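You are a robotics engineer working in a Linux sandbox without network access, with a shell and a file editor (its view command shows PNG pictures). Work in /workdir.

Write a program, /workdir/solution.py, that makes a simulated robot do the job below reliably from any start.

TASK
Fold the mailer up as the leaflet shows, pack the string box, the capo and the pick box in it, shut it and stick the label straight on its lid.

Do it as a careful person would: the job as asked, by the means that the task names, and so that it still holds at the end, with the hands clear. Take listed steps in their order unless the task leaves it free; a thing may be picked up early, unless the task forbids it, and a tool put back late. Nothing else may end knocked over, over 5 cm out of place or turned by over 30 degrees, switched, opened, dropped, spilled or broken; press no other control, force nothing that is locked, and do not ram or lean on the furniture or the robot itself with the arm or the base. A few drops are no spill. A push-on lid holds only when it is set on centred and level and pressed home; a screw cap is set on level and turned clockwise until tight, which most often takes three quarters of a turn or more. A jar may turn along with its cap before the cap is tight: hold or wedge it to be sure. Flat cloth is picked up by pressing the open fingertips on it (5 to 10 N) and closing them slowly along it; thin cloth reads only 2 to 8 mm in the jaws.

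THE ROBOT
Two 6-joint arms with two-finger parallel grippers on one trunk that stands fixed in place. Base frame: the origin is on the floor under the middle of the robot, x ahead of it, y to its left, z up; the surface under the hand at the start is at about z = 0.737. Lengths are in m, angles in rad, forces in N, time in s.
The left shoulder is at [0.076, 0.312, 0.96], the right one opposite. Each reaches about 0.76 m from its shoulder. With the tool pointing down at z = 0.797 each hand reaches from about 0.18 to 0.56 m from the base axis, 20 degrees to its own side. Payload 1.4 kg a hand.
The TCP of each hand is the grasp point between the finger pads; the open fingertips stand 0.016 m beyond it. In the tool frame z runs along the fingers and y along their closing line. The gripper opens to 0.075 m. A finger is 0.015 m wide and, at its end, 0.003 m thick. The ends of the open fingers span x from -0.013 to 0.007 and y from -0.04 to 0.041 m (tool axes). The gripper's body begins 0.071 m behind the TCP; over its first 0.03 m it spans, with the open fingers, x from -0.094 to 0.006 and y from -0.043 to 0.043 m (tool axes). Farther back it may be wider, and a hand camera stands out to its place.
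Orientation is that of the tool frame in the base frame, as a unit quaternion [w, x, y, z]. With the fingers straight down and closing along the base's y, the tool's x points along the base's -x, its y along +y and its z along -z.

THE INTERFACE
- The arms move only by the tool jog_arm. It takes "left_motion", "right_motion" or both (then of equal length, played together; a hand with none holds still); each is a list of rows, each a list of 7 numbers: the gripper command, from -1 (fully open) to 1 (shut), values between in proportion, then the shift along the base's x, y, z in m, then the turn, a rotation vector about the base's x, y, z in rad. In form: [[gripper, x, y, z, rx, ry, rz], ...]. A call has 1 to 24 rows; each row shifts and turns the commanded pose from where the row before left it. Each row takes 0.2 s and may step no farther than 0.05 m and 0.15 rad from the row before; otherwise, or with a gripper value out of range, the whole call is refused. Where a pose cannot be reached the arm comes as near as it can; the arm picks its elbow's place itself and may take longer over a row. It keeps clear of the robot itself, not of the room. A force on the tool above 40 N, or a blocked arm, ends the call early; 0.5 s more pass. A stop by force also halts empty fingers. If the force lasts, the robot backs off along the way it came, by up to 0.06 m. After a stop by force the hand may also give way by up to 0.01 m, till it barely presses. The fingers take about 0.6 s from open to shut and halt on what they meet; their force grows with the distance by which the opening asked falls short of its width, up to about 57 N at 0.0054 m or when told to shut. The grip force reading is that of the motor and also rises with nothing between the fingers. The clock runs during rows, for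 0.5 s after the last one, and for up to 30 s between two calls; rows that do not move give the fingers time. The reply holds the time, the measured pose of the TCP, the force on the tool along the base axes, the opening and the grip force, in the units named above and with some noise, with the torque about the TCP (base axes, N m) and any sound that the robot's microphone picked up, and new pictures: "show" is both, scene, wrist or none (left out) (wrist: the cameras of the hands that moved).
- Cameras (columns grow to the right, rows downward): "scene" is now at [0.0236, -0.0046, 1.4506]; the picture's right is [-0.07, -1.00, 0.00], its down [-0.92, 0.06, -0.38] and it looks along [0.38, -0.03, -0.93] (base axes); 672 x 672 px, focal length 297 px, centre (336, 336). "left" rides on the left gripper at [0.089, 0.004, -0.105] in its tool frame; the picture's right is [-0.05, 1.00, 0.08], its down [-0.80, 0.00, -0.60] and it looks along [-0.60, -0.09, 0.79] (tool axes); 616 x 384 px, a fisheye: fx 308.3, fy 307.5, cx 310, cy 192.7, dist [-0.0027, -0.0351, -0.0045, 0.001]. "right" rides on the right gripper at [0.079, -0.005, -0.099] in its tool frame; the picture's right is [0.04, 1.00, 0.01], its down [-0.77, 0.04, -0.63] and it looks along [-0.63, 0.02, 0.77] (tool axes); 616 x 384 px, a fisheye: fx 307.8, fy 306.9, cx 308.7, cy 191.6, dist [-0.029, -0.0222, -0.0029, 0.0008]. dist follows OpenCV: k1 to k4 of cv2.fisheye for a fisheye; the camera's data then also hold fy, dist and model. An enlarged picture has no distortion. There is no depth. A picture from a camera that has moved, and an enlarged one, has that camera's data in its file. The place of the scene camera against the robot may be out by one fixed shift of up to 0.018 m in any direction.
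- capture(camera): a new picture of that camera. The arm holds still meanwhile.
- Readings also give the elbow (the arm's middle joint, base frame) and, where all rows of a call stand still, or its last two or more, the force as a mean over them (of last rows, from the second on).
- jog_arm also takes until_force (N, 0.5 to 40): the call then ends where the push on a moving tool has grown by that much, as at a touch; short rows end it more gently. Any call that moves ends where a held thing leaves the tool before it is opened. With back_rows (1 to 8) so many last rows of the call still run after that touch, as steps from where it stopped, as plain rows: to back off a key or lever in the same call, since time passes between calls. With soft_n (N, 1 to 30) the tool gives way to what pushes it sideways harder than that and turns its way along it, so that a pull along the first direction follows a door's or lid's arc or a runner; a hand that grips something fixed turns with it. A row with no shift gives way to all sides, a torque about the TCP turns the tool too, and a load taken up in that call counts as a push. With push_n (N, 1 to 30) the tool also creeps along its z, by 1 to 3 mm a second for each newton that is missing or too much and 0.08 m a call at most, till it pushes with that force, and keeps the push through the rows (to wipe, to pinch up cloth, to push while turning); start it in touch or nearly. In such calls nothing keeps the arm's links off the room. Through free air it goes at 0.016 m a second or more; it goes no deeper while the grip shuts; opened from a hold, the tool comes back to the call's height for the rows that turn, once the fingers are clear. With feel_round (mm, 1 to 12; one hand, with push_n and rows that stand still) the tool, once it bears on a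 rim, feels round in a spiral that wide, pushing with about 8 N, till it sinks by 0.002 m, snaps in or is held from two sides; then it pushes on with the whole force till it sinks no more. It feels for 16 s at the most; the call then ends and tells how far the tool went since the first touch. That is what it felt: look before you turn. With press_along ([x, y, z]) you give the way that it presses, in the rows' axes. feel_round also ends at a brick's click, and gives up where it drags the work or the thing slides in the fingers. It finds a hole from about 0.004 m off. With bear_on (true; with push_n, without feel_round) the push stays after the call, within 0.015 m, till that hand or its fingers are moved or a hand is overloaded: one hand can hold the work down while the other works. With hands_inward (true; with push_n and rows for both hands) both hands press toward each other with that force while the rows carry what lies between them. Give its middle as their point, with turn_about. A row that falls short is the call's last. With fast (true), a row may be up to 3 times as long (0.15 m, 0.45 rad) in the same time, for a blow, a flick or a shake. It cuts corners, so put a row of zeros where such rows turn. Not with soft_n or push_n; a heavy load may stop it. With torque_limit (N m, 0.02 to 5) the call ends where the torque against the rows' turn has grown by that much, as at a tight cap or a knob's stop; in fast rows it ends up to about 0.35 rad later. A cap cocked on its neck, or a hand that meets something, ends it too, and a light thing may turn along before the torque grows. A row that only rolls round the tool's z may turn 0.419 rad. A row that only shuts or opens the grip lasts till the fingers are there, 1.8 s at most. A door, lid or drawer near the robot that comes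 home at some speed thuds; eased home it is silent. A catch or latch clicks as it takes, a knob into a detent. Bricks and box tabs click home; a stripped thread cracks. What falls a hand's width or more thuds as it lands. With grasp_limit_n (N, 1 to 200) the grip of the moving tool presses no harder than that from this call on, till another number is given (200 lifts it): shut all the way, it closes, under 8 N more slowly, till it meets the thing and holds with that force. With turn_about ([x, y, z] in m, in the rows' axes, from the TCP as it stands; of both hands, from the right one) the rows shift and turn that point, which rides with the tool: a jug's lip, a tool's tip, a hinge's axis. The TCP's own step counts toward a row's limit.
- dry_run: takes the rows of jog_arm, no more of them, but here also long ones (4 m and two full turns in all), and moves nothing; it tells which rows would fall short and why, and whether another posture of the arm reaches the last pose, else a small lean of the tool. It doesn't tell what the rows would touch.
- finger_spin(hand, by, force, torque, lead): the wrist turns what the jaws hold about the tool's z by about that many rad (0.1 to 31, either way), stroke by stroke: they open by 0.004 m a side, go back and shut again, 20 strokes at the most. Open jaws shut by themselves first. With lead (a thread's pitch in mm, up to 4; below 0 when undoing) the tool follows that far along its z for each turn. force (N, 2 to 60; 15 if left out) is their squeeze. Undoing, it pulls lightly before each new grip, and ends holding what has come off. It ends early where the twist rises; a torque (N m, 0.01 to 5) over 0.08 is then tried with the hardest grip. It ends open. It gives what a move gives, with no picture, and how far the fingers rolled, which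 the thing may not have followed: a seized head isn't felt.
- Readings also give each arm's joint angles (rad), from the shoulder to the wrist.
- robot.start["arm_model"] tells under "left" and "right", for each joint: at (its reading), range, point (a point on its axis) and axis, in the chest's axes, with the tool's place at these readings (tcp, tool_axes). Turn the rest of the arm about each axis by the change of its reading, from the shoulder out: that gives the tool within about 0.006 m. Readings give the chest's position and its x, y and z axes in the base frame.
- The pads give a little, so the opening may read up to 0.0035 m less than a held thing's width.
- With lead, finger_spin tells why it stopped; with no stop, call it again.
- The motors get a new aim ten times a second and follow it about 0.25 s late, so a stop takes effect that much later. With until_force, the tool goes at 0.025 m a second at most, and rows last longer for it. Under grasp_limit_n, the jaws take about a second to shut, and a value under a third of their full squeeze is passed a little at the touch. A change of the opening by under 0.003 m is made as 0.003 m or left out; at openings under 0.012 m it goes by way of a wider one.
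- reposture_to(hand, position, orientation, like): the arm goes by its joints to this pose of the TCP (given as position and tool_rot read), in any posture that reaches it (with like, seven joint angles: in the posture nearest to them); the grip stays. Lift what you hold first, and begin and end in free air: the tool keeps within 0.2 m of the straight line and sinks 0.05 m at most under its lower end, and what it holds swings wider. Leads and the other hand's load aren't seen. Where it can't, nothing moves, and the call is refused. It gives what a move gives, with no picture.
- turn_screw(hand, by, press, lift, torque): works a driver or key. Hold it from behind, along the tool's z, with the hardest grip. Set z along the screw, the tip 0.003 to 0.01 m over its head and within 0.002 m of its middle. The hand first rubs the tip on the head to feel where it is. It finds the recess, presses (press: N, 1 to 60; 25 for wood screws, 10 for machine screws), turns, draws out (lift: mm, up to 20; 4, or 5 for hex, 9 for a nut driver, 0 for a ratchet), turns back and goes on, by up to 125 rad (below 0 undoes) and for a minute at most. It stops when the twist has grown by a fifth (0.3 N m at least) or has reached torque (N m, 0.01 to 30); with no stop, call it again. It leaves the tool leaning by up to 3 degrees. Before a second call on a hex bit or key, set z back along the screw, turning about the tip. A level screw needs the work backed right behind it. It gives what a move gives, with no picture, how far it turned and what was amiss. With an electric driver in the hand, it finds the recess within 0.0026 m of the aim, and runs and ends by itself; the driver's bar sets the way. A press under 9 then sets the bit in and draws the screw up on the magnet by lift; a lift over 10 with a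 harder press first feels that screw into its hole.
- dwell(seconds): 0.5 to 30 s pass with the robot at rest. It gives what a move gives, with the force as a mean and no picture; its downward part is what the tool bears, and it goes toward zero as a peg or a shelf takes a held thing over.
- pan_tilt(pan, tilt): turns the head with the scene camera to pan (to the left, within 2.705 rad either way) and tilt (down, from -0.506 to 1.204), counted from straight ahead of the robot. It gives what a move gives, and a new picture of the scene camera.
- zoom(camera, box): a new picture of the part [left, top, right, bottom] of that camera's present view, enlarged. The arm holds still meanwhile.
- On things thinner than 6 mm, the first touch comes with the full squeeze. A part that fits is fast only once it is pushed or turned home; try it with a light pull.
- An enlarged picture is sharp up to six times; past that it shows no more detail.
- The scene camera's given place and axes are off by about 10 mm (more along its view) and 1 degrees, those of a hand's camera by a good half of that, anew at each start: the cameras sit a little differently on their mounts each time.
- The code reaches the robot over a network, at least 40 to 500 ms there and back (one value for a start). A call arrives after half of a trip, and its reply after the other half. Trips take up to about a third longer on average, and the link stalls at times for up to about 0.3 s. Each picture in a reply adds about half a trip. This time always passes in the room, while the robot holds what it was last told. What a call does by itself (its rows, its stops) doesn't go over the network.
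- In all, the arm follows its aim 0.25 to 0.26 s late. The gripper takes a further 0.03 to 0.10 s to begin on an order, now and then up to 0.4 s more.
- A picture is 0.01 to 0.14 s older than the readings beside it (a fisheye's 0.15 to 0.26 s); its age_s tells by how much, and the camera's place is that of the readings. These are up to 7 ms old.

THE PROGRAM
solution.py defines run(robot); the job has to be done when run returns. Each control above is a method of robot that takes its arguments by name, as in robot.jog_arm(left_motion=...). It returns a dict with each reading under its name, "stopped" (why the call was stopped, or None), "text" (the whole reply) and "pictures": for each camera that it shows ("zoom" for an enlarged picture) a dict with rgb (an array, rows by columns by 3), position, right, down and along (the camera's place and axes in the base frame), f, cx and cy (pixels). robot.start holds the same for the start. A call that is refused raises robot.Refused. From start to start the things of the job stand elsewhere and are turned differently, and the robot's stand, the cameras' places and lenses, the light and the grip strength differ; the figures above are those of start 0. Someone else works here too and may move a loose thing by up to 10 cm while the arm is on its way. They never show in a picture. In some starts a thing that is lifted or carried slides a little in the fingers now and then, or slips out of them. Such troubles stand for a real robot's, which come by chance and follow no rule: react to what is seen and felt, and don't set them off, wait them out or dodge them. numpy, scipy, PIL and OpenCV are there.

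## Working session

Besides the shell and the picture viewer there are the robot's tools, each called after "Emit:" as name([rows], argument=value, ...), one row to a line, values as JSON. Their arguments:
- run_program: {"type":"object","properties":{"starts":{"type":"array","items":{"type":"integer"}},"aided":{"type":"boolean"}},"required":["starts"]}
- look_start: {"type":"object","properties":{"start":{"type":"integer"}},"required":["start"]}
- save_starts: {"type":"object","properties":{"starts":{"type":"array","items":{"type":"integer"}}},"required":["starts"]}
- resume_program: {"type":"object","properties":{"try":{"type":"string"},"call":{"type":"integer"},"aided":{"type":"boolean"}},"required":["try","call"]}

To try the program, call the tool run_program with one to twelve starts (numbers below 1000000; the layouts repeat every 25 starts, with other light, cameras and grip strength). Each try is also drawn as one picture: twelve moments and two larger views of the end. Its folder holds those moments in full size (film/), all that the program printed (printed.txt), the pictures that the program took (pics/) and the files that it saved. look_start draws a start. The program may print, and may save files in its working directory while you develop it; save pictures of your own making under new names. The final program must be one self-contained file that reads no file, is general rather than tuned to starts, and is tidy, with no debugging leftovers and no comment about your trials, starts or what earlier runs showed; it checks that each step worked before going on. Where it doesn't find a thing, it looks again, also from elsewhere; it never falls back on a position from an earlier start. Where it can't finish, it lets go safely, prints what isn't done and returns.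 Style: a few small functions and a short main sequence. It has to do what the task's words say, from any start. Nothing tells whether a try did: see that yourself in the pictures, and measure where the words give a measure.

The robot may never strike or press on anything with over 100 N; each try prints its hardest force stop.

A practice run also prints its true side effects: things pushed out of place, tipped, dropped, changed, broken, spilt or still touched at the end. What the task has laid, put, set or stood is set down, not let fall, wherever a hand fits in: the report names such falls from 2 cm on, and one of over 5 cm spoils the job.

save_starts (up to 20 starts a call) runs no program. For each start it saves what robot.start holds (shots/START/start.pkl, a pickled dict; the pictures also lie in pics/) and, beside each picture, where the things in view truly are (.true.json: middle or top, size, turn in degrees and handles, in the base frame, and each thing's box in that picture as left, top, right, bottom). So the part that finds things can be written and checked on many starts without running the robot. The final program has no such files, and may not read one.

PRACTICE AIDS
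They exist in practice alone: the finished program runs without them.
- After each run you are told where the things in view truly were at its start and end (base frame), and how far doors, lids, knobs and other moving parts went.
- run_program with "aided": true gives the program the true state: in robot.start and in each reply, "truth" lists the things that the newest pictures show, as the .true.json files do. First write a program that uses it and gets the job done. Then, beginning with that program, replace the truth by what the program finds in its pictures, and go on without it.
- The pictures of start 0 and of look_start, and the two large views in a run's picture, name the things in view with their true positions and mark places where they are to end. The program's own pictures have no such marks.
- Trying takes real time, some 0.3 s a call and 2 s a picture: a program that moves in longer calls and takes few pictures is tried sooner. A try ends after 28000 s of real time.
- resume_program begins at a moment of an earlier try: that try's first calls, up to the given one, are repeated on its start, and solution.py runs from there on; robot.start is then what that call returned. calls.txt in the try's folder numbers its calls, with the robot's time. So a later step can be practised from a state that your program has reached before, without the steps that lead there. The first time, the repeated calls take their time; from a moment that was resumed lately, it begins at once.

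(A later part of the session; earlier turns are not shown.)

```bash
cd /workdir; cat > tr <<'E'
#!/bin/sh
# tr RUN [from [to]]
grep -v ' why \| see \| best \|locate\| plan [0-9] ' runs/$1/trace.txt | awk -v a=${2:-0} -v b=${3:-99999} '$1>=a && $1<=b' | sed 's/err \[ *-\?[012] *-\?[012] *-\?[01]\]//; s/  */ /g; s/crowd.*//; s/ t=[0-9]*$//; s/\(peak\|prised\|done F[0-9/]*\) ([^)]*)/\1/; s/folding the //; s/raising the //; s/: the force on the tool passed.*//' | cut -c1-170
E
./tr 102_start0; ./tr 102_start1 180
```

```text
77 bearings (0.402 -0.107 -34) 
77 table [ 240. -110. 737.5] leaflet [735. 10. 737.5]
78 look (0.402 -0.107 -33) 
78 - turning the blank 0
78 MOVE to (0.422 -0.037 -58) 
91 done F19/11 err [ 6 16 -3] 
96 look (0.428 -0.054 -58) 
96 MOVE to (0.430 -0.040 -82) 
107 done F14/13 err [ 3 -2 0] 
111 look (0.429 -0.039 -83) 
111 done F4/2 
112 look (0.428 -0.039 -83) 
112 - front wall 0
112 MOVE to (0.430 -0.060 -98) 
121 done F13/12 
125 look (0.429 -0.061 -100) 
138 prised fearL=43
141 peak fearL=57 front=43
145 done F6/14 fearL=9 front=16
149 look (0.430 -0.062 -100) 
149 - front wall 1
187 done F13/21 err [-3 -1 2] fearL=-3 fearR=-7 front=85
191 look (0.434 -0.061 -103) 
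191 - back wall 0
191 MOVE to (0.430 -0.040 -82) 
199 done F12/12 err [-4 -5 1] 
204 look (0.434 -0.035 -83) 
217 prised bearL=49
221 peak back=53 bearL=55
225 done F4/15 back=19 bearL=9
229 look (0.434 -0.035 -83) 
229 - back wall 1
240 peak err [ 3 0 -1] lid=6 wingL=4
241 done F3/14 err [ 3 0 -1] back=53 wingL=2
245 look (0.432 -0.035 -81) 
245 - left front ear in 0
245 MOVE to (0.450 -0.040 -106) 
251 no room
251 left front ear in: the left hand cannot reach [0.523, 0.072, 0.74]
253 done F15/11 err [-14 7 24] 
258 look (0.446 -0.042 -104) 
258 - left front ear in 1
258 MOVE to (0.510 -0.020 -82) 
270 done F11/12 err [ 5 -3 2] 
274 look (0.505 -0.023 -81) 
274 plan 29 14s l[-129 -113 68] t8@-120 c@-16 | r[58 -4 21] t55@-106 c@-177
288 peak err [-44 20 19] back=49 fearR=-2 front=30
289 done F11/18 err [-41 21 17] 
294 look (0.539 -0.042 -100) 
294 - left back ear in 0
294 no room
294 left back ear in: there is no room for the arms to do it
296 done F2/3 
298 look (0.540 -0.042 -100) 
298 - left back ear in 1
298 no room
298 left back ear in: there is no room for the arms to do it
300 done F2/1 
302 look (0.540 -0.042 -100) 
302 - left back ear in 2
302 no room
302 left back ear in: there is no room for the arms to do it
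304 done F2/2 
306 look (0.540 -0.042 -100) 
306 - left back ear in 3
306 no room
306 left back ear in: there is no room for the arms to do it
308 done F1/1 
310 look (0.540 -0.042 -100) 
310 ERROR FAILED left back ear in: Trouble('folding the left back ear in does not work') [('fold_ear', 1608), ('persist', 1388)]
310 END FAILED left back ear in: Trouble('folding the left back ear in does not work') t=546 real 752 cpu 71
182 peak fearL=57 front=53
186 done F7/17 fearL=9 front=21
190 look (0.496 0.023 -82) 
190 - front wall 1
229 done F16/20 err [-4 0 0] fearL=-5 fearR=-14 front=88
233 look (0.497 0.023 -83) 
233 - back wall 0
233 MOVE to (0.450 -0.000 -74) 
244 done F14/13 err [7 3 0] 
248 look (0.440 -0.003 -74) 
265 prised bearL=54
269 peak back=52
273 done F6/16 back=21 bearL=9
277 look (0.440 -0.003 -74) 
277 - back wall 1
288 peak lid=6 wingL=4
289 done F2/16 back=53 wingL=2
293 look (0.441 -0.002 -73) 
293 - back wall 2
304 peak bearR=-9 lid=25 wingL=-1
305 done F12/26 bearL=1 bearR=-1 lid=12
309 look (0.441 -0.002 -73) front=86 wingR=0~-7
309 - left front ear in 0
319 peak back=81 fearL=170 front=80
320 done F2/20 fearL=97
324 look (0.443 0.000 -73) wingR=0~-8
324 - left back ear in 0
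334 peak err [-11 4 5] back=74 bearL=32 front=87
335 done F1/19 err [-11 4 5] fearL=93
339 look (0.454 -0.003 -78) 
339 - left back ear in 1
349 peak back=70 bearL=171 wingL=107
350 done F2/21 bearL=100 wingL=60
354 look (0.456 -0.002 -78) 
354 - right front ear in 0
357 right front ear in: it is not seen where it was
359 done F3/3 err [-1 21 0] lid=10
362 look (0.456 -0.023 -78) 
362 - right front ear in 0
365 right front ear in: it is not seen where it was
367 done F2/1 err [-3 21 1] 
370 look (0.458 -0.044 -79) fearR=-14~54 tuck=0~7
370 - right front ear in 0
382 peak 
383 done F20/1 
387 look (0.458 -0.044 -79) fearR=-14~95 tuck=0~7
387 - right back ear in 0
387 plan 121 5s r[123 98 57] t8@-120 c@-162 | l[-40 -4 21] t43@-161 c@-161
390 right back ear in: it is not seen where it was
392 done F3/7 err [32 6 14] back=68
395 look (0.425 -0.050 -93) fearR=-14~93
395 - right back ear in 0
405 peak back=75 bearR=169
406 done F20/2 bearR=94
410 look (0.428 -0.046 -94) fearR=-14~90
410 - left side wall 0
424 prised back=70 innerL=13 outerL=6 topL=60
427 peak fearL=100 innerL=9 outerL=-0 topL=156
431 peak back=61 fearL=96 innerL=-5 outerL=69 topL=37
432 done F9/25 innerL=-1 outerL=36 topL=65
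436 look (0.428 -0.045 -94) fearR=-14~92 tuck=-1~-7
436 - left side wall 1
486 done F35/23 back=69 bearL=153 front=85 innerL=18 outerL=90 topL=81 wingL=46
490 look (0.428 -0.045 -94) fearR=-14~90 lid=-0~2
490 - left side wall 2
542 done F34/24 err [-2 4 0] back=75 bearL=138
546 look (0.429 -0.044 -94) fearR=-14~90 lid=-2~1
546 - left side wall 3
584 done F16/25 err [0 4 0] bearL=108 front=81 innerL=42 outerL=94 topL=60 wingL=58
588 look (0.432 -0.043 -94) fearR=-14~90
588 - left side wall 4
628 done F37/26 err [-2 4 0] bearL=93 innerL=72 outerL=91 topL=29 wingL=55
632 look (0.436 -0.042 -95) fearR=-14~89
632 - left side wall 5
670 done F15/23 fearL=94 front=83 topL=32 wingL=60
674 look (0.437 -0.040 -96) fearR=-14~90
674 - left side wall 6
696 ! ["left hand out of reach, approached as far as the arm can: row 1 (row 1: the arm can't take that pose"]
696 left side wall: an arm was stopped on its way
697 done F13/24 err [0 3 0] back=72 bearL=85 fearL=96 outerL=54 topL=26
701 look (0.440 -0.039 -96) fearR=-14~90 tuck=-1~-9
701 ERROR FAILED left side wall: Trouble('folding the left side wall does not work') [('fold_side', 1701), ('persist', 1388)]
701 END FAILED left side wall: Trouble('folding the left side wall does not work') t=1244 real 1811 cpu 69
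```

```bash
cd /workdir && sed -i "s/grep -v ' why /grep -v 'look ([^)]*) err \\\\[ *-\\\\?[012] *-\\\\?[012] *-\\\\?[01]\\\\] *\$\\\\| why /" tr && cat tr | head -3 | tail -1 | cut -c1-120; ./tr 102_start2 | tail -n +3; ./tr 102_start3 | tail -n +3
```

```text
grep -v 'look ([^)]*) err \[ *-\?[012] *-\?[012] *-\?[01]\] *$\| why \| see \| best \|locate\| plan [0-9] ' runs/$1/trac
77 - front wall 0
77 MOVE to (0.369 0.040 -82) 
88 done F18/12 
92 MOVE to (0.430 0.020 -98) 
103 done F15/12 err [ 6 5 -3] 
128 prised fearL=46
131 peak fearL=57 front=43
135 done F6/16 fearL=9 front=16
139 - front wall 1
182 done F14/21 err [-4 2 0] fearL=-3 fearR=-13 front=87
186 - back wall 0
186 MOVE to (0.410 0.080 -74) 
194 done F12/13 err [-5 20 6] 
214 prised bearL=53
218 peak back=53 bearL=56
222 done F6/15 back=19 bearL=9
226 - back wall 1
237 peak err [24 0 -9] lid=6 wingL=2
238 done F3/16 err [24 0 -9] lid=1
242 - back wall 2
253 peak bearR=-15 front=85 lid=21 wingL=-0
254 done F15/27 bearR=-2 lid=10
258 - left front ear in 0
268 peak back=82 bearL=-3 fearL=166 front=83
269 done F1/20 fearL=94
273 - left back ear in 0
282 ! ['the left forearm leant on something, up to 18 N']
283 peak err [-31 19 10] bearL=5 fearL=115 front=92
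284 done F8/21 err [-31 19 10] back=81 fearL=94 front=80 wingL=58
288 - left back ear in 1
297 peak err [-7 5 3] back=73 bearL=155
298 done F2/19 err [-7 5 3] bearL=90
302 - right front ear in 0
315 peak err [0 3 0] fearR=172 front=82 wingL=66
316 done F17/2 err [0 3 0] fearR=97
321 - right back ear in 0
321 plan 21 4s r[148 101 54] t24@-20 c@-96 | l[-40 -4 21] t30@-155 c@-155
332 peak err [-7 -3 -5] back=81 bearR=25 wingR=100
333 done F22/3 err [-7 -3 -5] back=78 fearR=92 front=73 wingR=56
338 - right back ear in 1
338 plan 11 3s r[137 75 67] t8@-120 c@-140 | l[-40 -4 21] t43@-160 c@-160
347 peak err [-2 -1 -2] back=59 bearR=151
348 done F22/2 err [-2 -1 -2] back=62 bearR=87 wingR=65
352 look (0.441 0.059 -78) fearL=91
352 - left side wall 0
366 prised innerL=13 outerL=9 topL=63
369 peak back=64 bearL=101 fearL=103 outerL=-0 topL=157
373 peak bearL=90 fearL=94 innerL=-5 outerL=70 topL=36
374 done F8/22 innerL=-1 outerL=37 topL=65
378 - left side wall 1
396 ! stopped in row 2 (right hand)
396 left side wall: an arm was stopped on its way
397 done F29/23 err [-3 12 0] back=73 bearL=132 innerL=21 outerL=55 topL=75
401 look (0.444 0.049 -78) innerL=21~1 topL=75~93
401 - left side wall 2
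401 plan 16 2s l[-109 -32 94] t28@-99 c@-87 | r[40 -4 21] t30@-72 c@-106
423 ! stopped in row 2 (right hand)
423 left side wall: an arm was stopped on its way
424 done F34/23 err [0 4 0] back=75 bearL=100 front=75 innerL=43 topL=58
428 look (0.444 0.050 -78) innerL=43~3 topL=58~91
428 - left side wall 3
428 plan 40 2s l[-109 -32 95] t28@-99 c@-87 | r[40 -4 21] t43@-42 c@-42
467 done F24/28 err [-6 0 3] back=80 bearL=89 fearL=88 fearR=90 front=81 innerL=59 outerL=88 topL=52
471 look (0.451 0.053 -82) fearL=88~80 fearR=83~85 innerL=59~96 topL=52~12
471 - left side wall 4
471 MOVE to (0.410 0.080 -74) 
486 done F13/13 err [-18 12 2] bearL=86 fearR=93 outerL=46
491 look (0.427 0.071 -77) fearL=88~80 innerL=59~95 outerL=42~47 topL=52~20
491 plan 175 7s l[-104 -17 98] t21@-103 c@-88 | r[58 -4 21] t30@-38 c@-4
532 done F4/25 err [-1 5 0] back=63 bearL=70 fearL=92 front=86 innerL=50 outerL=21 topL=42
536 look (0.429 0.073 -76) innerL=50~93 outerL=22~0 topL=42~24
536 - left side wall 5
550 peak back=71 bearL=90 fearL=94 innerL=80 outerL=-0 topL=103
552 l at [-147 -9 15] e [-8 1 11] F [-1 -1 0] trim [0 0 0] gap 0.0
554 nopinch (0.429 0.073 -76) outerL=2 topL=99
554 left side wall: the fingers close on nothing
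555 done F15/23 bearL=94 fearL=96 outerL=11
559 look (0.429 0.072 -76) innerL=79~95 topL=98~82
559 - left side wall 6
571 ! stopped in row 8 (left hand)
571 left side wall: an arm was stopped on its way
572 done F1/25 
576 look (0.430 0.073 -76) innerL=79~100 topL=98~79
576 ERROR FAILED left side wall: Trouble('folding the left side wall does not work') [('fold_side', 1701), ('persist', 1388)]
576 END FAILED left side wall: Trouble('folding the left side wall does not work') t=1126 real 1585 cpu 75
77 - front wall 0
91 prised fearL=48
94 peak fearL=56 front=43
98 done F6/15 fearL=9 front=17
102 - front wall 1
137 done F13/21 fearL=-3 fearR=-12 front=86
141 - back wall 0
141 MOVE to (0.430 0.080 -82) 
152 done F14/15 err [-4 5 -2] 
187 prised bearL=47
191 peak back=53 bearL=56
195 done F7/17 back=20 bearL=9
199 - back wall 1
212 peak lid=6 wingL=4
213 done F2/19 back=53 wingL=2
217 - back wall 2
229 peak err [-1 4 0] back=144 bearR=-18 front=84 lid=20 wingL=-1
231 done F12/27 err [-1 4 0] bearR=-5 lid=10
235 - left front ear in 0
245 peak back=83 bearL=-3 fearL=167 front=81
246 done F2/18 fearL=93
250 - left back ear in 0
260 peak err [-4 0 1] back=78 bearL=157
261 done F2/20 err [-4 0 1] bearL=87
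265 - right front ear in 0
275 peak fearR=169
276 done F22/2 fearR=94
280 - right back ear in 0
280 MOVE to (0.390 0.010 -84) 
289 done F11/12 back=76
294 MOVE to (0.409 -0.061 -87) 
305 done F18/12 err [ 1 -7 0] 
309 look (0.409 -0.052 -88) tuck=0~-15
309 MOVE to (0.430 -0.120 -90) 
321 done F15/11 err [-2 -4 1] 
326 look (0.432 -0.118 -91) tuck=0~-18 wingR=0~-7
326 plan 292 10s r[120 92 61] t16@-100 c@-141 | l[-40 -4 21] t30@-130 c@-96
328 ! stopped in row 7 (right hand)
328 right back ear in: an arm was stopped on its way
330 done F2/11 err [ 12 -24 -3] 
332 look (0.420 -0.093 -88) tuck=0~-8
332 - right back ear in 1
341 peak bearR=171
342 done F20/2 bearR=100 fearR=93
346 look (0.420 -0.093 -88) tuck=0~-6
346 - left side wall 0
361 prised innerL=14 outerL=8 topL=56
364 peak bearL=99 fearL=99 innerL=8 outerL=-0 topL=156
368 peak bearL=87 fearL=93 innerL=-5 outerL=68 topL=37
369 done F8/26 innerL=-0 outerL=35 topL=66
373 - left side wall 1
403 ! ['heard: click, click']
406 done F33/22 err [0 4 1] back=88 bearL=90 fearL=90 front=88 innerL=99 outerL=90 topL=80
410 - right side wall 0
425 prised err [-1 3 0] innerL=95 innerR=12 outerR=7 topL=85 topR=72
428 peak err [-1 3 0] bearR=105 fearR=105 outerR=-0 topR=157
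432 peak err [-2 4 -1] fearR=94 innerR=-6 outerR=64 topR=44
433 done F28/8 err [-2 4 -1] innerR=-1 topR=69
437 look (0.427 -0.094 -88) bearR=99 outerR=33
437 - right side wall 1
437 MOVE to (0.437 -0.024 -97) 
444 done F3/2 err [0 3 0] lid=7
448 look (0.437 -0.024 -97) fearR=94~87
448 MOVE to (0.450 0.060 -106) 
455 done F2/2 
479 ! ['heard: click, click']
482 done F27/27 bearR=90 fearR=90 innerL=92 innerR=97 outerR=90 topL=88 topR=82
486 look (0.450 0.059 -106) bearR=90~97 fearR=90~99 topR=82~73
488 - packing the string box 0
502 done F2/1 
507 - packing the pick box 0
516 ! stopped in row 6 (left hand): the held thing left the tool; the commanded pose is now the ['heard: thud']
521 packing the pick box: it is not in the fingers
523 done F3/2 
527 - packing the pick box 1
541 done F1/1 
546 - packing the capo 0
561 done F3/2 
564 - lid's right wing 0
564 MOVE to (0.410 -0.011 -98) 
575 done F8/1 err [-3 -1 -1] back=89
579 MOVE to (0.410 -0.080 -90) 
586 done F3/2 err [-4 -2 0] front=89
604 peak err [ 0 -1 3] lid=4 tuck=-12 wingR=150
605 done F12/2 err [-5 1 0] lid=6 tuck=-1 wingR=87
609 - lid's left wing 0
609 MOVE to (0.385 -0.004 -89) 
612 ! ['the left forearm leant on something, up to 5 N']
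613 ! ['the left forearm leant on something, up to 7 N']
614 ! ['the left forearm leant on something, up to 6 N']
615 ! ['the left forearm leant on something, up to 5 N']
616 ! ['the left forearm leant on something, up to 5 N']
617 ! ['the left forearm leant on something, up to 10 N']
623 done F9/2 err [ 0 11 0] TILT 6 innerL=91 lid=4
627 look (0.392 -0.009 -93) lid=6
627 MOVE to (0.392 0.061 -92) 
638 done F9/2 err [-6 0 0] innerL=88 topL=92
642 look (0.400 0.066 -93) topL=92~84
642 MOVE to (0.390 0.140 -90) 
646 ! ['the left forearm leant on something, up to 5 N']
647 ! ['the left forearm leant on something, up to 5 N']
648 ! ['the left forearm leant on something, up to 4 N']
650 ! ['the left forearm leant on something, up to 9 N']
651 ! ['the left forearm leant on something, up to 9 N']
652 ! ['the left forearm leant on something, up to 10 N']
654 done F7/2 err [ 9 -1 0] 
656 ! ['the left forearm leant on something, up to 4 N']
658 look (0.389 0.141 -93) innerL=88~96 topL=92~84 tuck=1
669 peak err [-1 6 -3] tuck=-10 wingL=149
670 done F3/14 err [-4 1 0] tuck=-1 wingL=87
674 look (0.391 0.143 -93) innerL=88~96 topL=92~84
674 - lid's tuck flap 0
685 peak err [-6 0 0] TILT 6 lid=4 tuck=81
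686 done F3/12 err [-6 2 0] lid=7 tuck=46
690 look (0.393 0.142 -95) innerL=88~96 topL=92~84
690 - shutting the lid 0
712 ! stopped in row 4 (left hand): the held thing left the tool; the commanded pose is now the []
713 ! stopped in row 2 (left hand): the held thing left the tool; the commanded pose is now the []
715 peak err [-1 3 -1] back=91 lid=35 tuck=158
721 ! stopped in row 1 (left hand): the held thing left the tool; the commanded pose is now the []
732 done F5/13 err [ 6 -1 -1] lid=53 tuck=93
736 look (0.387 0.143 -94) innerL=88~96 topL=92~84
736 - shutting the lid 1
761 peak err [-9 -3 3] back=89 lid=74 tuck=100
774 done F11/13 err [-10 -2 4] lid=53 tuck=97
778 look (0.419 0.150 -100) innerL=88~96 topL=92~84 tuck=93
778 ERROR FAILED shutting the lid: Trouble('shutting the lid does not work') [('shut_lid', 1897), ('persist', 1388)]
778 END FAILED shutting the lid: Trouble('shutting the lid does not work') t=1302 real 2028 cpu 72
```

```bash
cd /workdir && f() { ./tr $1 $2 $3 | grep -v "prised\|peak fearL=5\|peak back=5\|fearL=9 front\|bearL=9$\|outer.=-0 top.=15\|inner.=-[456] outer.=[67]\|leant on something, up to . N"; }; f 102_start9 76; echo; f 102_start12 76
```

```text
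76 - front wall 0
102 - front wall 1
136 done F11/22 err [-7 1 -1] fearL=-3 fearR=-5 front=85
140 - back wall 0
140 MOVE to (0.450 0.020 -74) 
151 done F13/14 err [ 5 1 -3] 
183 l at [-173 27 2] e [64 60 20] F [-7 0 11] trim [0 0 0] gap 0.0
185 nopinch (0.440 0.014 -68) 
185 back wall: the fingers close on nothing
186 done F21/17 
190 - back wall 1
218 l at [-177 29 2] e [68 58 20] F [-9 1 15] trim [0 0 0] gap 0.0
220 nopinch (0.440 0.011 -67) 
220 back wall: the fingers close on nothing
221 done F22/16 
225 - back wall 2
244 l at [-172 32 3] e [63 55 19] F [-6 1 8] trim [0 0 0] gap 0.0
246 nopinch (0.437 0.012 -66) 
246 back wall: the fingers close on nothing
247 done F21/17 
251 - back wall 3
252 ! stopped in row 18 (left hand)
252 back wall: an arm was stopped on its way
254 done F1/4 err [-2 4 -1] 
256 - back wall 4
285 - back wall 5
296 peak lid=7 wingL=4
297 done F2/18 back=53 wingL=2
301 - back wall 6
312 peak back=142 bearR=-12 front=83 lid=24 wingL=-1
313 done F12/28 bearR=-1 lid=11
317 - left front ear in 0
327 peak back=82 bearL=-2 fearL=167 front=80
328 done F2/18 fearL=96 front=78
332 - left back ear in 0
342 peak err [-11 1 4] back=77 bearL=146 front=80
343 done F1/21 err [-11 1 4] bearL=81 fearL=77
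347 - right front ear in 0
357 peak fearR=168
358 done F22/3 fearR=96 front=78
362 - right back ear in 0
371 peak err [ -8 -11 -8] back=80 bearR=29 fearR=103 wingR=16
372 done F21/2 err [ -8 -11 -8] fearR=96 front=74
376 - right back ear in 1
386 peak err [-3 1 0] back=75 bearR=170
387 done F22/2 err [-3 1 0] bearR=100
391 - left side wall 0
413 done F9/23 innerL=-0 outerL=38 topL=62
417 - left side wall 1
438 ! stopped in row 7 (left hand)
438 left side wall: an arm was stopped on its way
439 done F20/23 err [-5 6 -1] bearL=116 front=77 innerL=5 outerL=58 topL=78
443 look (0.464 0.024 -58) topL=78~84
443 - left side wall 2
498 done F37/26 err [-4 -1 1] back=84 bearL=90 fearL=90 front=84 innerL=103 outerL=90
502 - right side wall 0
502 MOVE to (0.424 0.005 -74) 
513 done F3/2 err [-4 -1 -1] innerL=105 lid=8 topL=75
517 MOVE to (0.430 -0.000 -90) 
527 done F2/1 err [-1 5 0] 
556 peak bearR=99 fearR=96 innerR=2 outerR=51 topR=50
557 done F32/9 outerR=26 topR=73
561 look (0.431 -0.008 -90) wingR=17~11
561 - right side wall 1
583 ! ['heard: click, click']
586 done F28/28 bearR=90 fearR=90 innerR=95 outerR=90 topR=84
590 look (0.432 -0.012 -90) fearR=90~83 topR=84~92
592 - packing the string box 0
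612 done F3/1 back=87 front=87 lid=-1
618 - packing the pick box 0
618 MOVE to (0.422 -0.083 -82) 
628 done F2/1 err [-5 -1 -1] innerL=105 topL=76
632 MOVE to (0.410 -0.120 -74) 
646 done F2/15 err [-16 0 0] TILT 7 topR=87
650 look (0.417 -0.122 -76) innerR=92~96
653 packing the pick box: it is not seen where it was
655 done F2/6 
658 - packing the pick box 0
679 done F3/1 
685 - packing the capo 0
685 plan 36 1s l[-2 -4 90] t30@-90 c@90
706 done F13/1 front=90
710 - lid's right wing 0
710 MOVE to (0.416 -0.052 -74) 
717 done F1/3 err [-3 3 1] 
721 MOVE to (0.410 -0.020 -74) 
728 done F2/2 err [-4 5 1] 
746 peak err [-1 -5 7] lid=-4 tuck=-13 wingR=147
747 done F14/2 err [-9 -1 2] lid=-2 tuck=-1 wingR=86
751 - lid's left wing 0
751 MOVE to (0.416 0.049 -83) 
761 done F3/3 err [-15 1 1] topR=89 wingR=77
765 look (0.424 0.049 -86) innerR=90~96
765 MOVE to (0.410 0.080 -90) 
776 done F2/2 
780 look (0.411 0.080 -90) innerL=104~96 topL=74~84
793 peak err [ 1 -1 -5] lid=-4 tuck=-14 wingL=149
794 done F3/12 err [-7 -9 2] lid=-1 tuck=-1 wingL=87
798 look (0.411 0.088 -95) innerL=104~96 topL=74~84
798 - lid's tuck flap 0
810 peak err [-10 3 1] lid=8 tuck=74
811 done F5/13 err [-9 3 1] back=89 lid=2 tuck=42
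823 look (0.399 0.087 -99) err [-9 1 0] 
823 ERROR FAILED lid's flaps: Trouble('the mailer is not to be made out') [('fold_lid_flaps', 1856), ('fold_flap', 1846), ('persist', 1385), ('is_bent', 1844), ('look', 1
823 END FAILED lid's flaps: Trouble('the mailer is not to be made out') t=1593 real 2367 cpu 85

77 bearings (0.391 0.035 -69) 
77 table [200. 35. 732.6] leaflet [700. 85. 732.6]
78 - front wall 0
78 MOVE to (0.381 0.085 -88) 
89 done F13/12 err [ 2 -5 2] 
93 MOVE to (0.390 0.100 -106) 
105 done F18/12 err [ 3 -5 -1] 
134 - front wall 1
170 done F14/19 err [-4 0 1] fearL=-3 fearR=-13 front=87
174 - back wall 0
174 MOVE to (0.388 0.032 -90) 
185 done F11/15 
190 MOVE to (0.390 0.020 -74) 
201 done F13/13 
231 - back wall 1
241 peak err [ 5 0 -2] lid=7 wingL=3
242 done F3/16 err [ 5 0 -2] back=51 lid=1 wingL=2
246 - back wall 2
256 peak back=143 bearR=-3 front=85 lid=21 wingL=-1
257 done F14/25 bearR=-2 lid=10
261 - left front ear in 0
261 MOVE to (0.430 0.040 -90) 
272 done F30/11 err [-8 -5 7] bearL=-3
286 peak back=78 fearL=167 front=82
287 done F2/22 fearL=93
291 - left back ear in 0
301 peak back=75 bearL=169
302 done F2/20 bearL=95
306 - right front ear in 0
315 peak fearR=169
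316 done F23/2 fearR=95 front=80
320 - right back ear in 0
330 peak err [-16 -11 -11] back=84 bearR=26 fearR=102 wingR=66
331 done F21/3 err [-16 -11 -11] back=82 fearR=94 wingR=36
335 - right back ear in 1
344 peak back=75 bearR=168
345 done F23/4 bearR=98
349 - left side wall 0
370 done F8/22 innerL=-1 outerL=36 topL=66
374 - left side wall 1
390 ! stopped in row 18 (left hand): the held thing left the tool; the commanded pose is now the []
402 ! ['heard: click, click']
406 done F28/24 back=88 bearL=90 fearL=90 front=88 innerL=98 outerL=90 topL=81
410 - right side wall 0
410 MOVE to (0.430 0.120 -90) 
418 done F2/5 lid=4
438 ! stopped in row 9 (right hand): the held thing left the tool; the commanded pose is now the []
445 peak err [-5 4 -1] fearR=94 innerR=-0 outerR=62 topR=42 wingR=63
446 done F30/9 err [-5 4 -1] innerR=3 topR=67 wingR=36
450 look (0.429 0.118 -91) innerR=3~-6 topR=67~73
450 - right side wall 1
450 MOVE to (0.450 0.180 -106) 
458 done F3/1 err [-3 1 1] 
462 plan 199 3s r[127 -32 74] t28@-81 c@87 | l[-95 -45 76] t20@-90 c@-90
500 done F29/12 err [-9 -1 -3] bearR=98 innerL=90 innerR=5 outerR=68 topL=91 topR=25 wingR=39
505 - right side wall 2
514 ! stopped in row 5 (left hand)
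514 right side wall: an arm was stopped on its way
515 done F25/2 err [-56 9 12] fearR=92 front=91 outerR=46 topR=28
519 - right side wall 3
519 MOVE to (0.443 0.092 -100) 
528 ! stopped in row 1 (left hand)
528 no room
528 right side wall: an arm was stopped on its way
529 done F25/2 err [-33 0 6] TILT 73 
544 look (0.681 0.273 -61) err [130 127 47] TILT 73 
544 ERROR FAILED right side wall: Trouble('the mailer is not to be made out') [('fold_side', 1701), ('persist', 1385), ('stands', 1699), ('look', 1129)]
544 END FAILED right side wall: Trouble('the mailer is not to be made out') t=950 real 1459 cpu 75
```

```bash
cd /workdir && f() { ./tr $1 $2 $3 | grep -v "prised\|peak fearL=5\|peak back=5\|fearL=9 front\|bearL=9$\|outer.=-0 top.=15\|inner.=-[456] outer.=[67]\|leant on something, up to . N"; }; f 102_start13 230; echo; f 102_start16 220
```

```text
231 peak back=83 fearL=167 front=82
232 done F1/18 fearL=96
236 - left back ear in 0
246 peak err [-12 10 8] back=80 bearL=32 front=85 wingL=58
247 done F4/18 err [-12 10 8] fearL=80 fearR=-8 front=68
251 - left back ear in 1
262 peak back=69 bearL=169 front=70 wingL=64
263 done F2/14 bearL=99
267 - right front ear in 0
277 peak fearR=171 front=80
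278 done F20/2 fearR=96
282 - right back ear in 0
282 MOVE to (0.430 0.060 -90) 
290 done F12/11 err [-3 4 0] 
294 plan 32 10s r[153 100 47] t32@-20 c@-74 | l[-40 -4 21] t30@-150 c@-116
305 peak back=74 bearR=161
306 done F21/3 bearR=89
310 - left side wall 0
332 done F8/22 innerL=-1 outerL=34 topL=67
336 - left side wall 1
356 ! stopped in row 5 (left hand)
356 left side wall: an arm was stopped on its way
357 done F30/21 err [ 8 20 -5] back=72 fearL=84 front=78 innerL=0 outerL=61 topL=27
361 look (0.425 0.038 -84) innerL=0~-6 outerL=50 topL=28~34
361 - left side wall 2
372 peak innerL=3 outerL=19 topL=82
374 l at [-158 -10 19] e [3 2 7] F [0 0 0] trim [0 0 0] gap 0.0
376 nopinch (0.425 0.037 -84) fearL=90 front=81 innerL=2 outerL=25 topL=78
376 left side wall: the fingers close on nothing
377 done F19/22 outerL=30 topL=62
381 look (0.425 0.038 -84) innerL=2~-5
381 - left side wall 3
398 ! stopped in row 2 (right hand)
398 left side wall: an arm was stopped on its way
399 done F31/23 err [-6 11 0] back=75 bearL=106 fearL=95 front=79 innerL=35 outerL=52
403 look (0.430 0.028 -84) fearL=95~81 innerL=35~1 topL=62~90
403 - left side wall 4
425 ! stopped in row 5 (left hand)
425 left side wall: an arm was stopped on its way
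426 done F24/24 err [ 7 -3 0] back=82 bearL=86 fearL=89 front=82 innerL=62 topL=52
430 look (0.424 0.034 -83) fearL=89~66 innerL=62~2 topL=52~100
430 - left side wall 5
430 plan 63 2s l[-110 -32 94] t28@-99 c@-87 | r[40 -4 21] t30@-67 c@-100
459 ! ['heard: click, click']
462 done F25/26 back=88 bearL=90 front=88 innerL=100 outerL=90 topL=80 wingL=44
466 look (0.425 0.035 -84) topL=80~88
466 - right side wall 0
491 done F28/9 innerR=-0 outerR=31 topR=71
495 - right side wall 1
514 ! ['heard: click, click']
517 done F28/24 fearR=90 innerL=95 innerR=96 outerR=90 topL=86 topR=83
521 look (0.430 0.035 -86) wingL=44~51
523 look (0.430 0.035 -86) wingL=44~51
523 - packing the string box 0
537 done F4/1 back=89 lid=-1
542 - packing the pick box 0
555 done F2/1 
560 - packing the capo 0
575 done F2/1 
578 - lid's right wing 0
578 MOVE to (0.370 -0.035 -84) 
587 done F2/2 err [-5 -1 0] lid=-4
591 look (0.374 -0.034 -84) wingR=1~12
591 MOVE to (0.370 -0.060 -82) 
602 done F1/3 err [-12 -4 0] front=89 lid=-2
606 look (0.381 -0.059 -82) innerR=95 topR=84
618 peak err [ 3 -5 7] TILT 2 lid=-5 tuck=-18 wingR=146
619 done F11/2 err [-3 -1 3] lid=-1 tuck=-7 wingR=85
623 - lid's left wing 0
623 MOVE to (0.390 0.016 -86) 
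637 done F2/14 err [ 5 -1 3] TILT 24 lid=5 topR=86 wingR=72
641 MOVE to (0.392 0.078 -84) 
650 done F2/9 err [-18 0 0] lid=-3
654 MOVE to (0.390 0.140 -90) 
665 done F3/4 err [-21 3 2] lid=-1
669 look (0.410 0.138 -92) wingL=44~52
680 peak err [ 2 2 -2] TILT 3 innerR=92 tuck=-17 wingL=151
681 done F2/12 err [-3 0 1] tuck=-7 wingL=88
685 - lid's tuck flap 0
696 peak err [-7 2 1] TILT 6 lid=6 tuck=79
697 done F3/11 err [-6 2 1] lid=-0 tuck=44
701 - shutting the lid 0
735 ! stopped in row 2 (left hand): the held thing left the tool; the commanded pose is now the []
737 peak err [13 0 -1] back=91 innerR=84 lid=25 topR=95 tuck=160
742 ! stopped in row 1 (left hand): the held thing left the tool; the commanded pose is now the []
755 done F15/14 err [ 72 -16 9] TILT 6 lid=6 tuck=93 wingR=70
767 look (0.343 0.344 -83) err [ -5 144 9] 
767 ERROR FAILED shutting the lid: Trouble('the mailer is not to be made out') [('shut_lid', 1897), ('persist', 1385), ('is_shut', 1895), ('look', 1129)]
767 END FAILED shutting the lid: Trouble('the mailer is not to be made out') t=1429 real 2180 cpu 86

227 peak err [ 3 1 -1] back=143 bearR=-14 front=82 lid=22 wingL=-1
228 done F9/28 err [ 3 1 -1] bearR=-1 lid=11
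232 - left front ear in 0
242 peak err [-22 9 10] back=80 fearL=25 front=102 outerL=-4 topL=3
243 done F13/20 err [-23 9 10] fearL=4 front=84 outerL=0 topL=1
247 - left front ear in 1
257 peak bearL=-3 fearL=166 front=80
258 done F1/19 fearL=98 front=77
262 - left back ear in 0
272 peak err [-15 10 9] back=81 bearL=33 fearL=110 wingL=9
273 done F3/21 err [-15 10 9] fearL=97 front=67
277 - left back ear in 1
287 peak back=74 bearL=172 wingL=11
288 done F2/18 bearL=100
292 - right front ear in 0
301 peak fearR=168 front=76
302 done F19/3 fearR=94
306 - right back ear in 0
306 MOVE to (0.430 0.060 -90) 
314 done F13/11 err [ 3 1 -2] 
318 plan 30 8s r[146 101 47] t32@-40 c@-94 | l[-40 -4 21] t30@-149 c@-115
327 peak err [3 0 0] bearR=170 wingR=3
328 done F21/2 err [3 0 0] bearR=95
332 - left side wall 0
350 ! stopped in row 6 (left hand): the held thing left the tool; the commanded pose is now the []
359 done F7/24 innerL=-1 outerL=37 topL=60
363 - left side wall 1
396 ! ['heard: click, click']
398 done F27/27 back=88 bearL=90 fearL=90 fearR=87 front=88 innerL=100 outerL=90 topL=80 wingL=7
402 look (0.430 0.062 -88) fearL=90~81
402 - right side wall 0
421 peak 
423 r at [160 -16 20] e [-6 8 7] F [ 0 -1 0] trim [0 0 0] gap 0.0
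425 nopinch (0.431 0.062 -88) 
425 right side wall: the fingers close on nothing
426 done F29/10 
430 - right side wall 1
446 ! stopped in row 7 (right hand): the held thing left the tool; the commanded pose is now the []
455 done F29/9 err [-3 6 -1] innerL=93 innerR=-1 topL=88 topR=66
459 - right side wall 2
459 plan 10 1s r[125 -32 78] t28@-81 c@-93 | l[-95 -50 73] t26@-90 c@-90
481 ! stopped in row 4 (right hand)
481 right side wall: an arm was stopped on its way
482 done F28/3 err [-92 25 1] bearR=94 front=91 outerR=36
489 - right side wall 3
508 ! ['heard: click, click']
511 done F27/27 bearR=90 fearR=90 innerL=90 innerR=98 outerR=90 topL=90 topR=81 wingR=3
517 - packing the string box 0
530 packing the string box: it is not seen where it was
532 done F3/2 err [-12 13 6] lid=5
535 - packing the string box 0
551 done F3/1 err [-8 2 0] back=89
577 END FAILED packing the string box: Trouble('the string box is not to be seen') t=1015 real 1548 cpu 71
```

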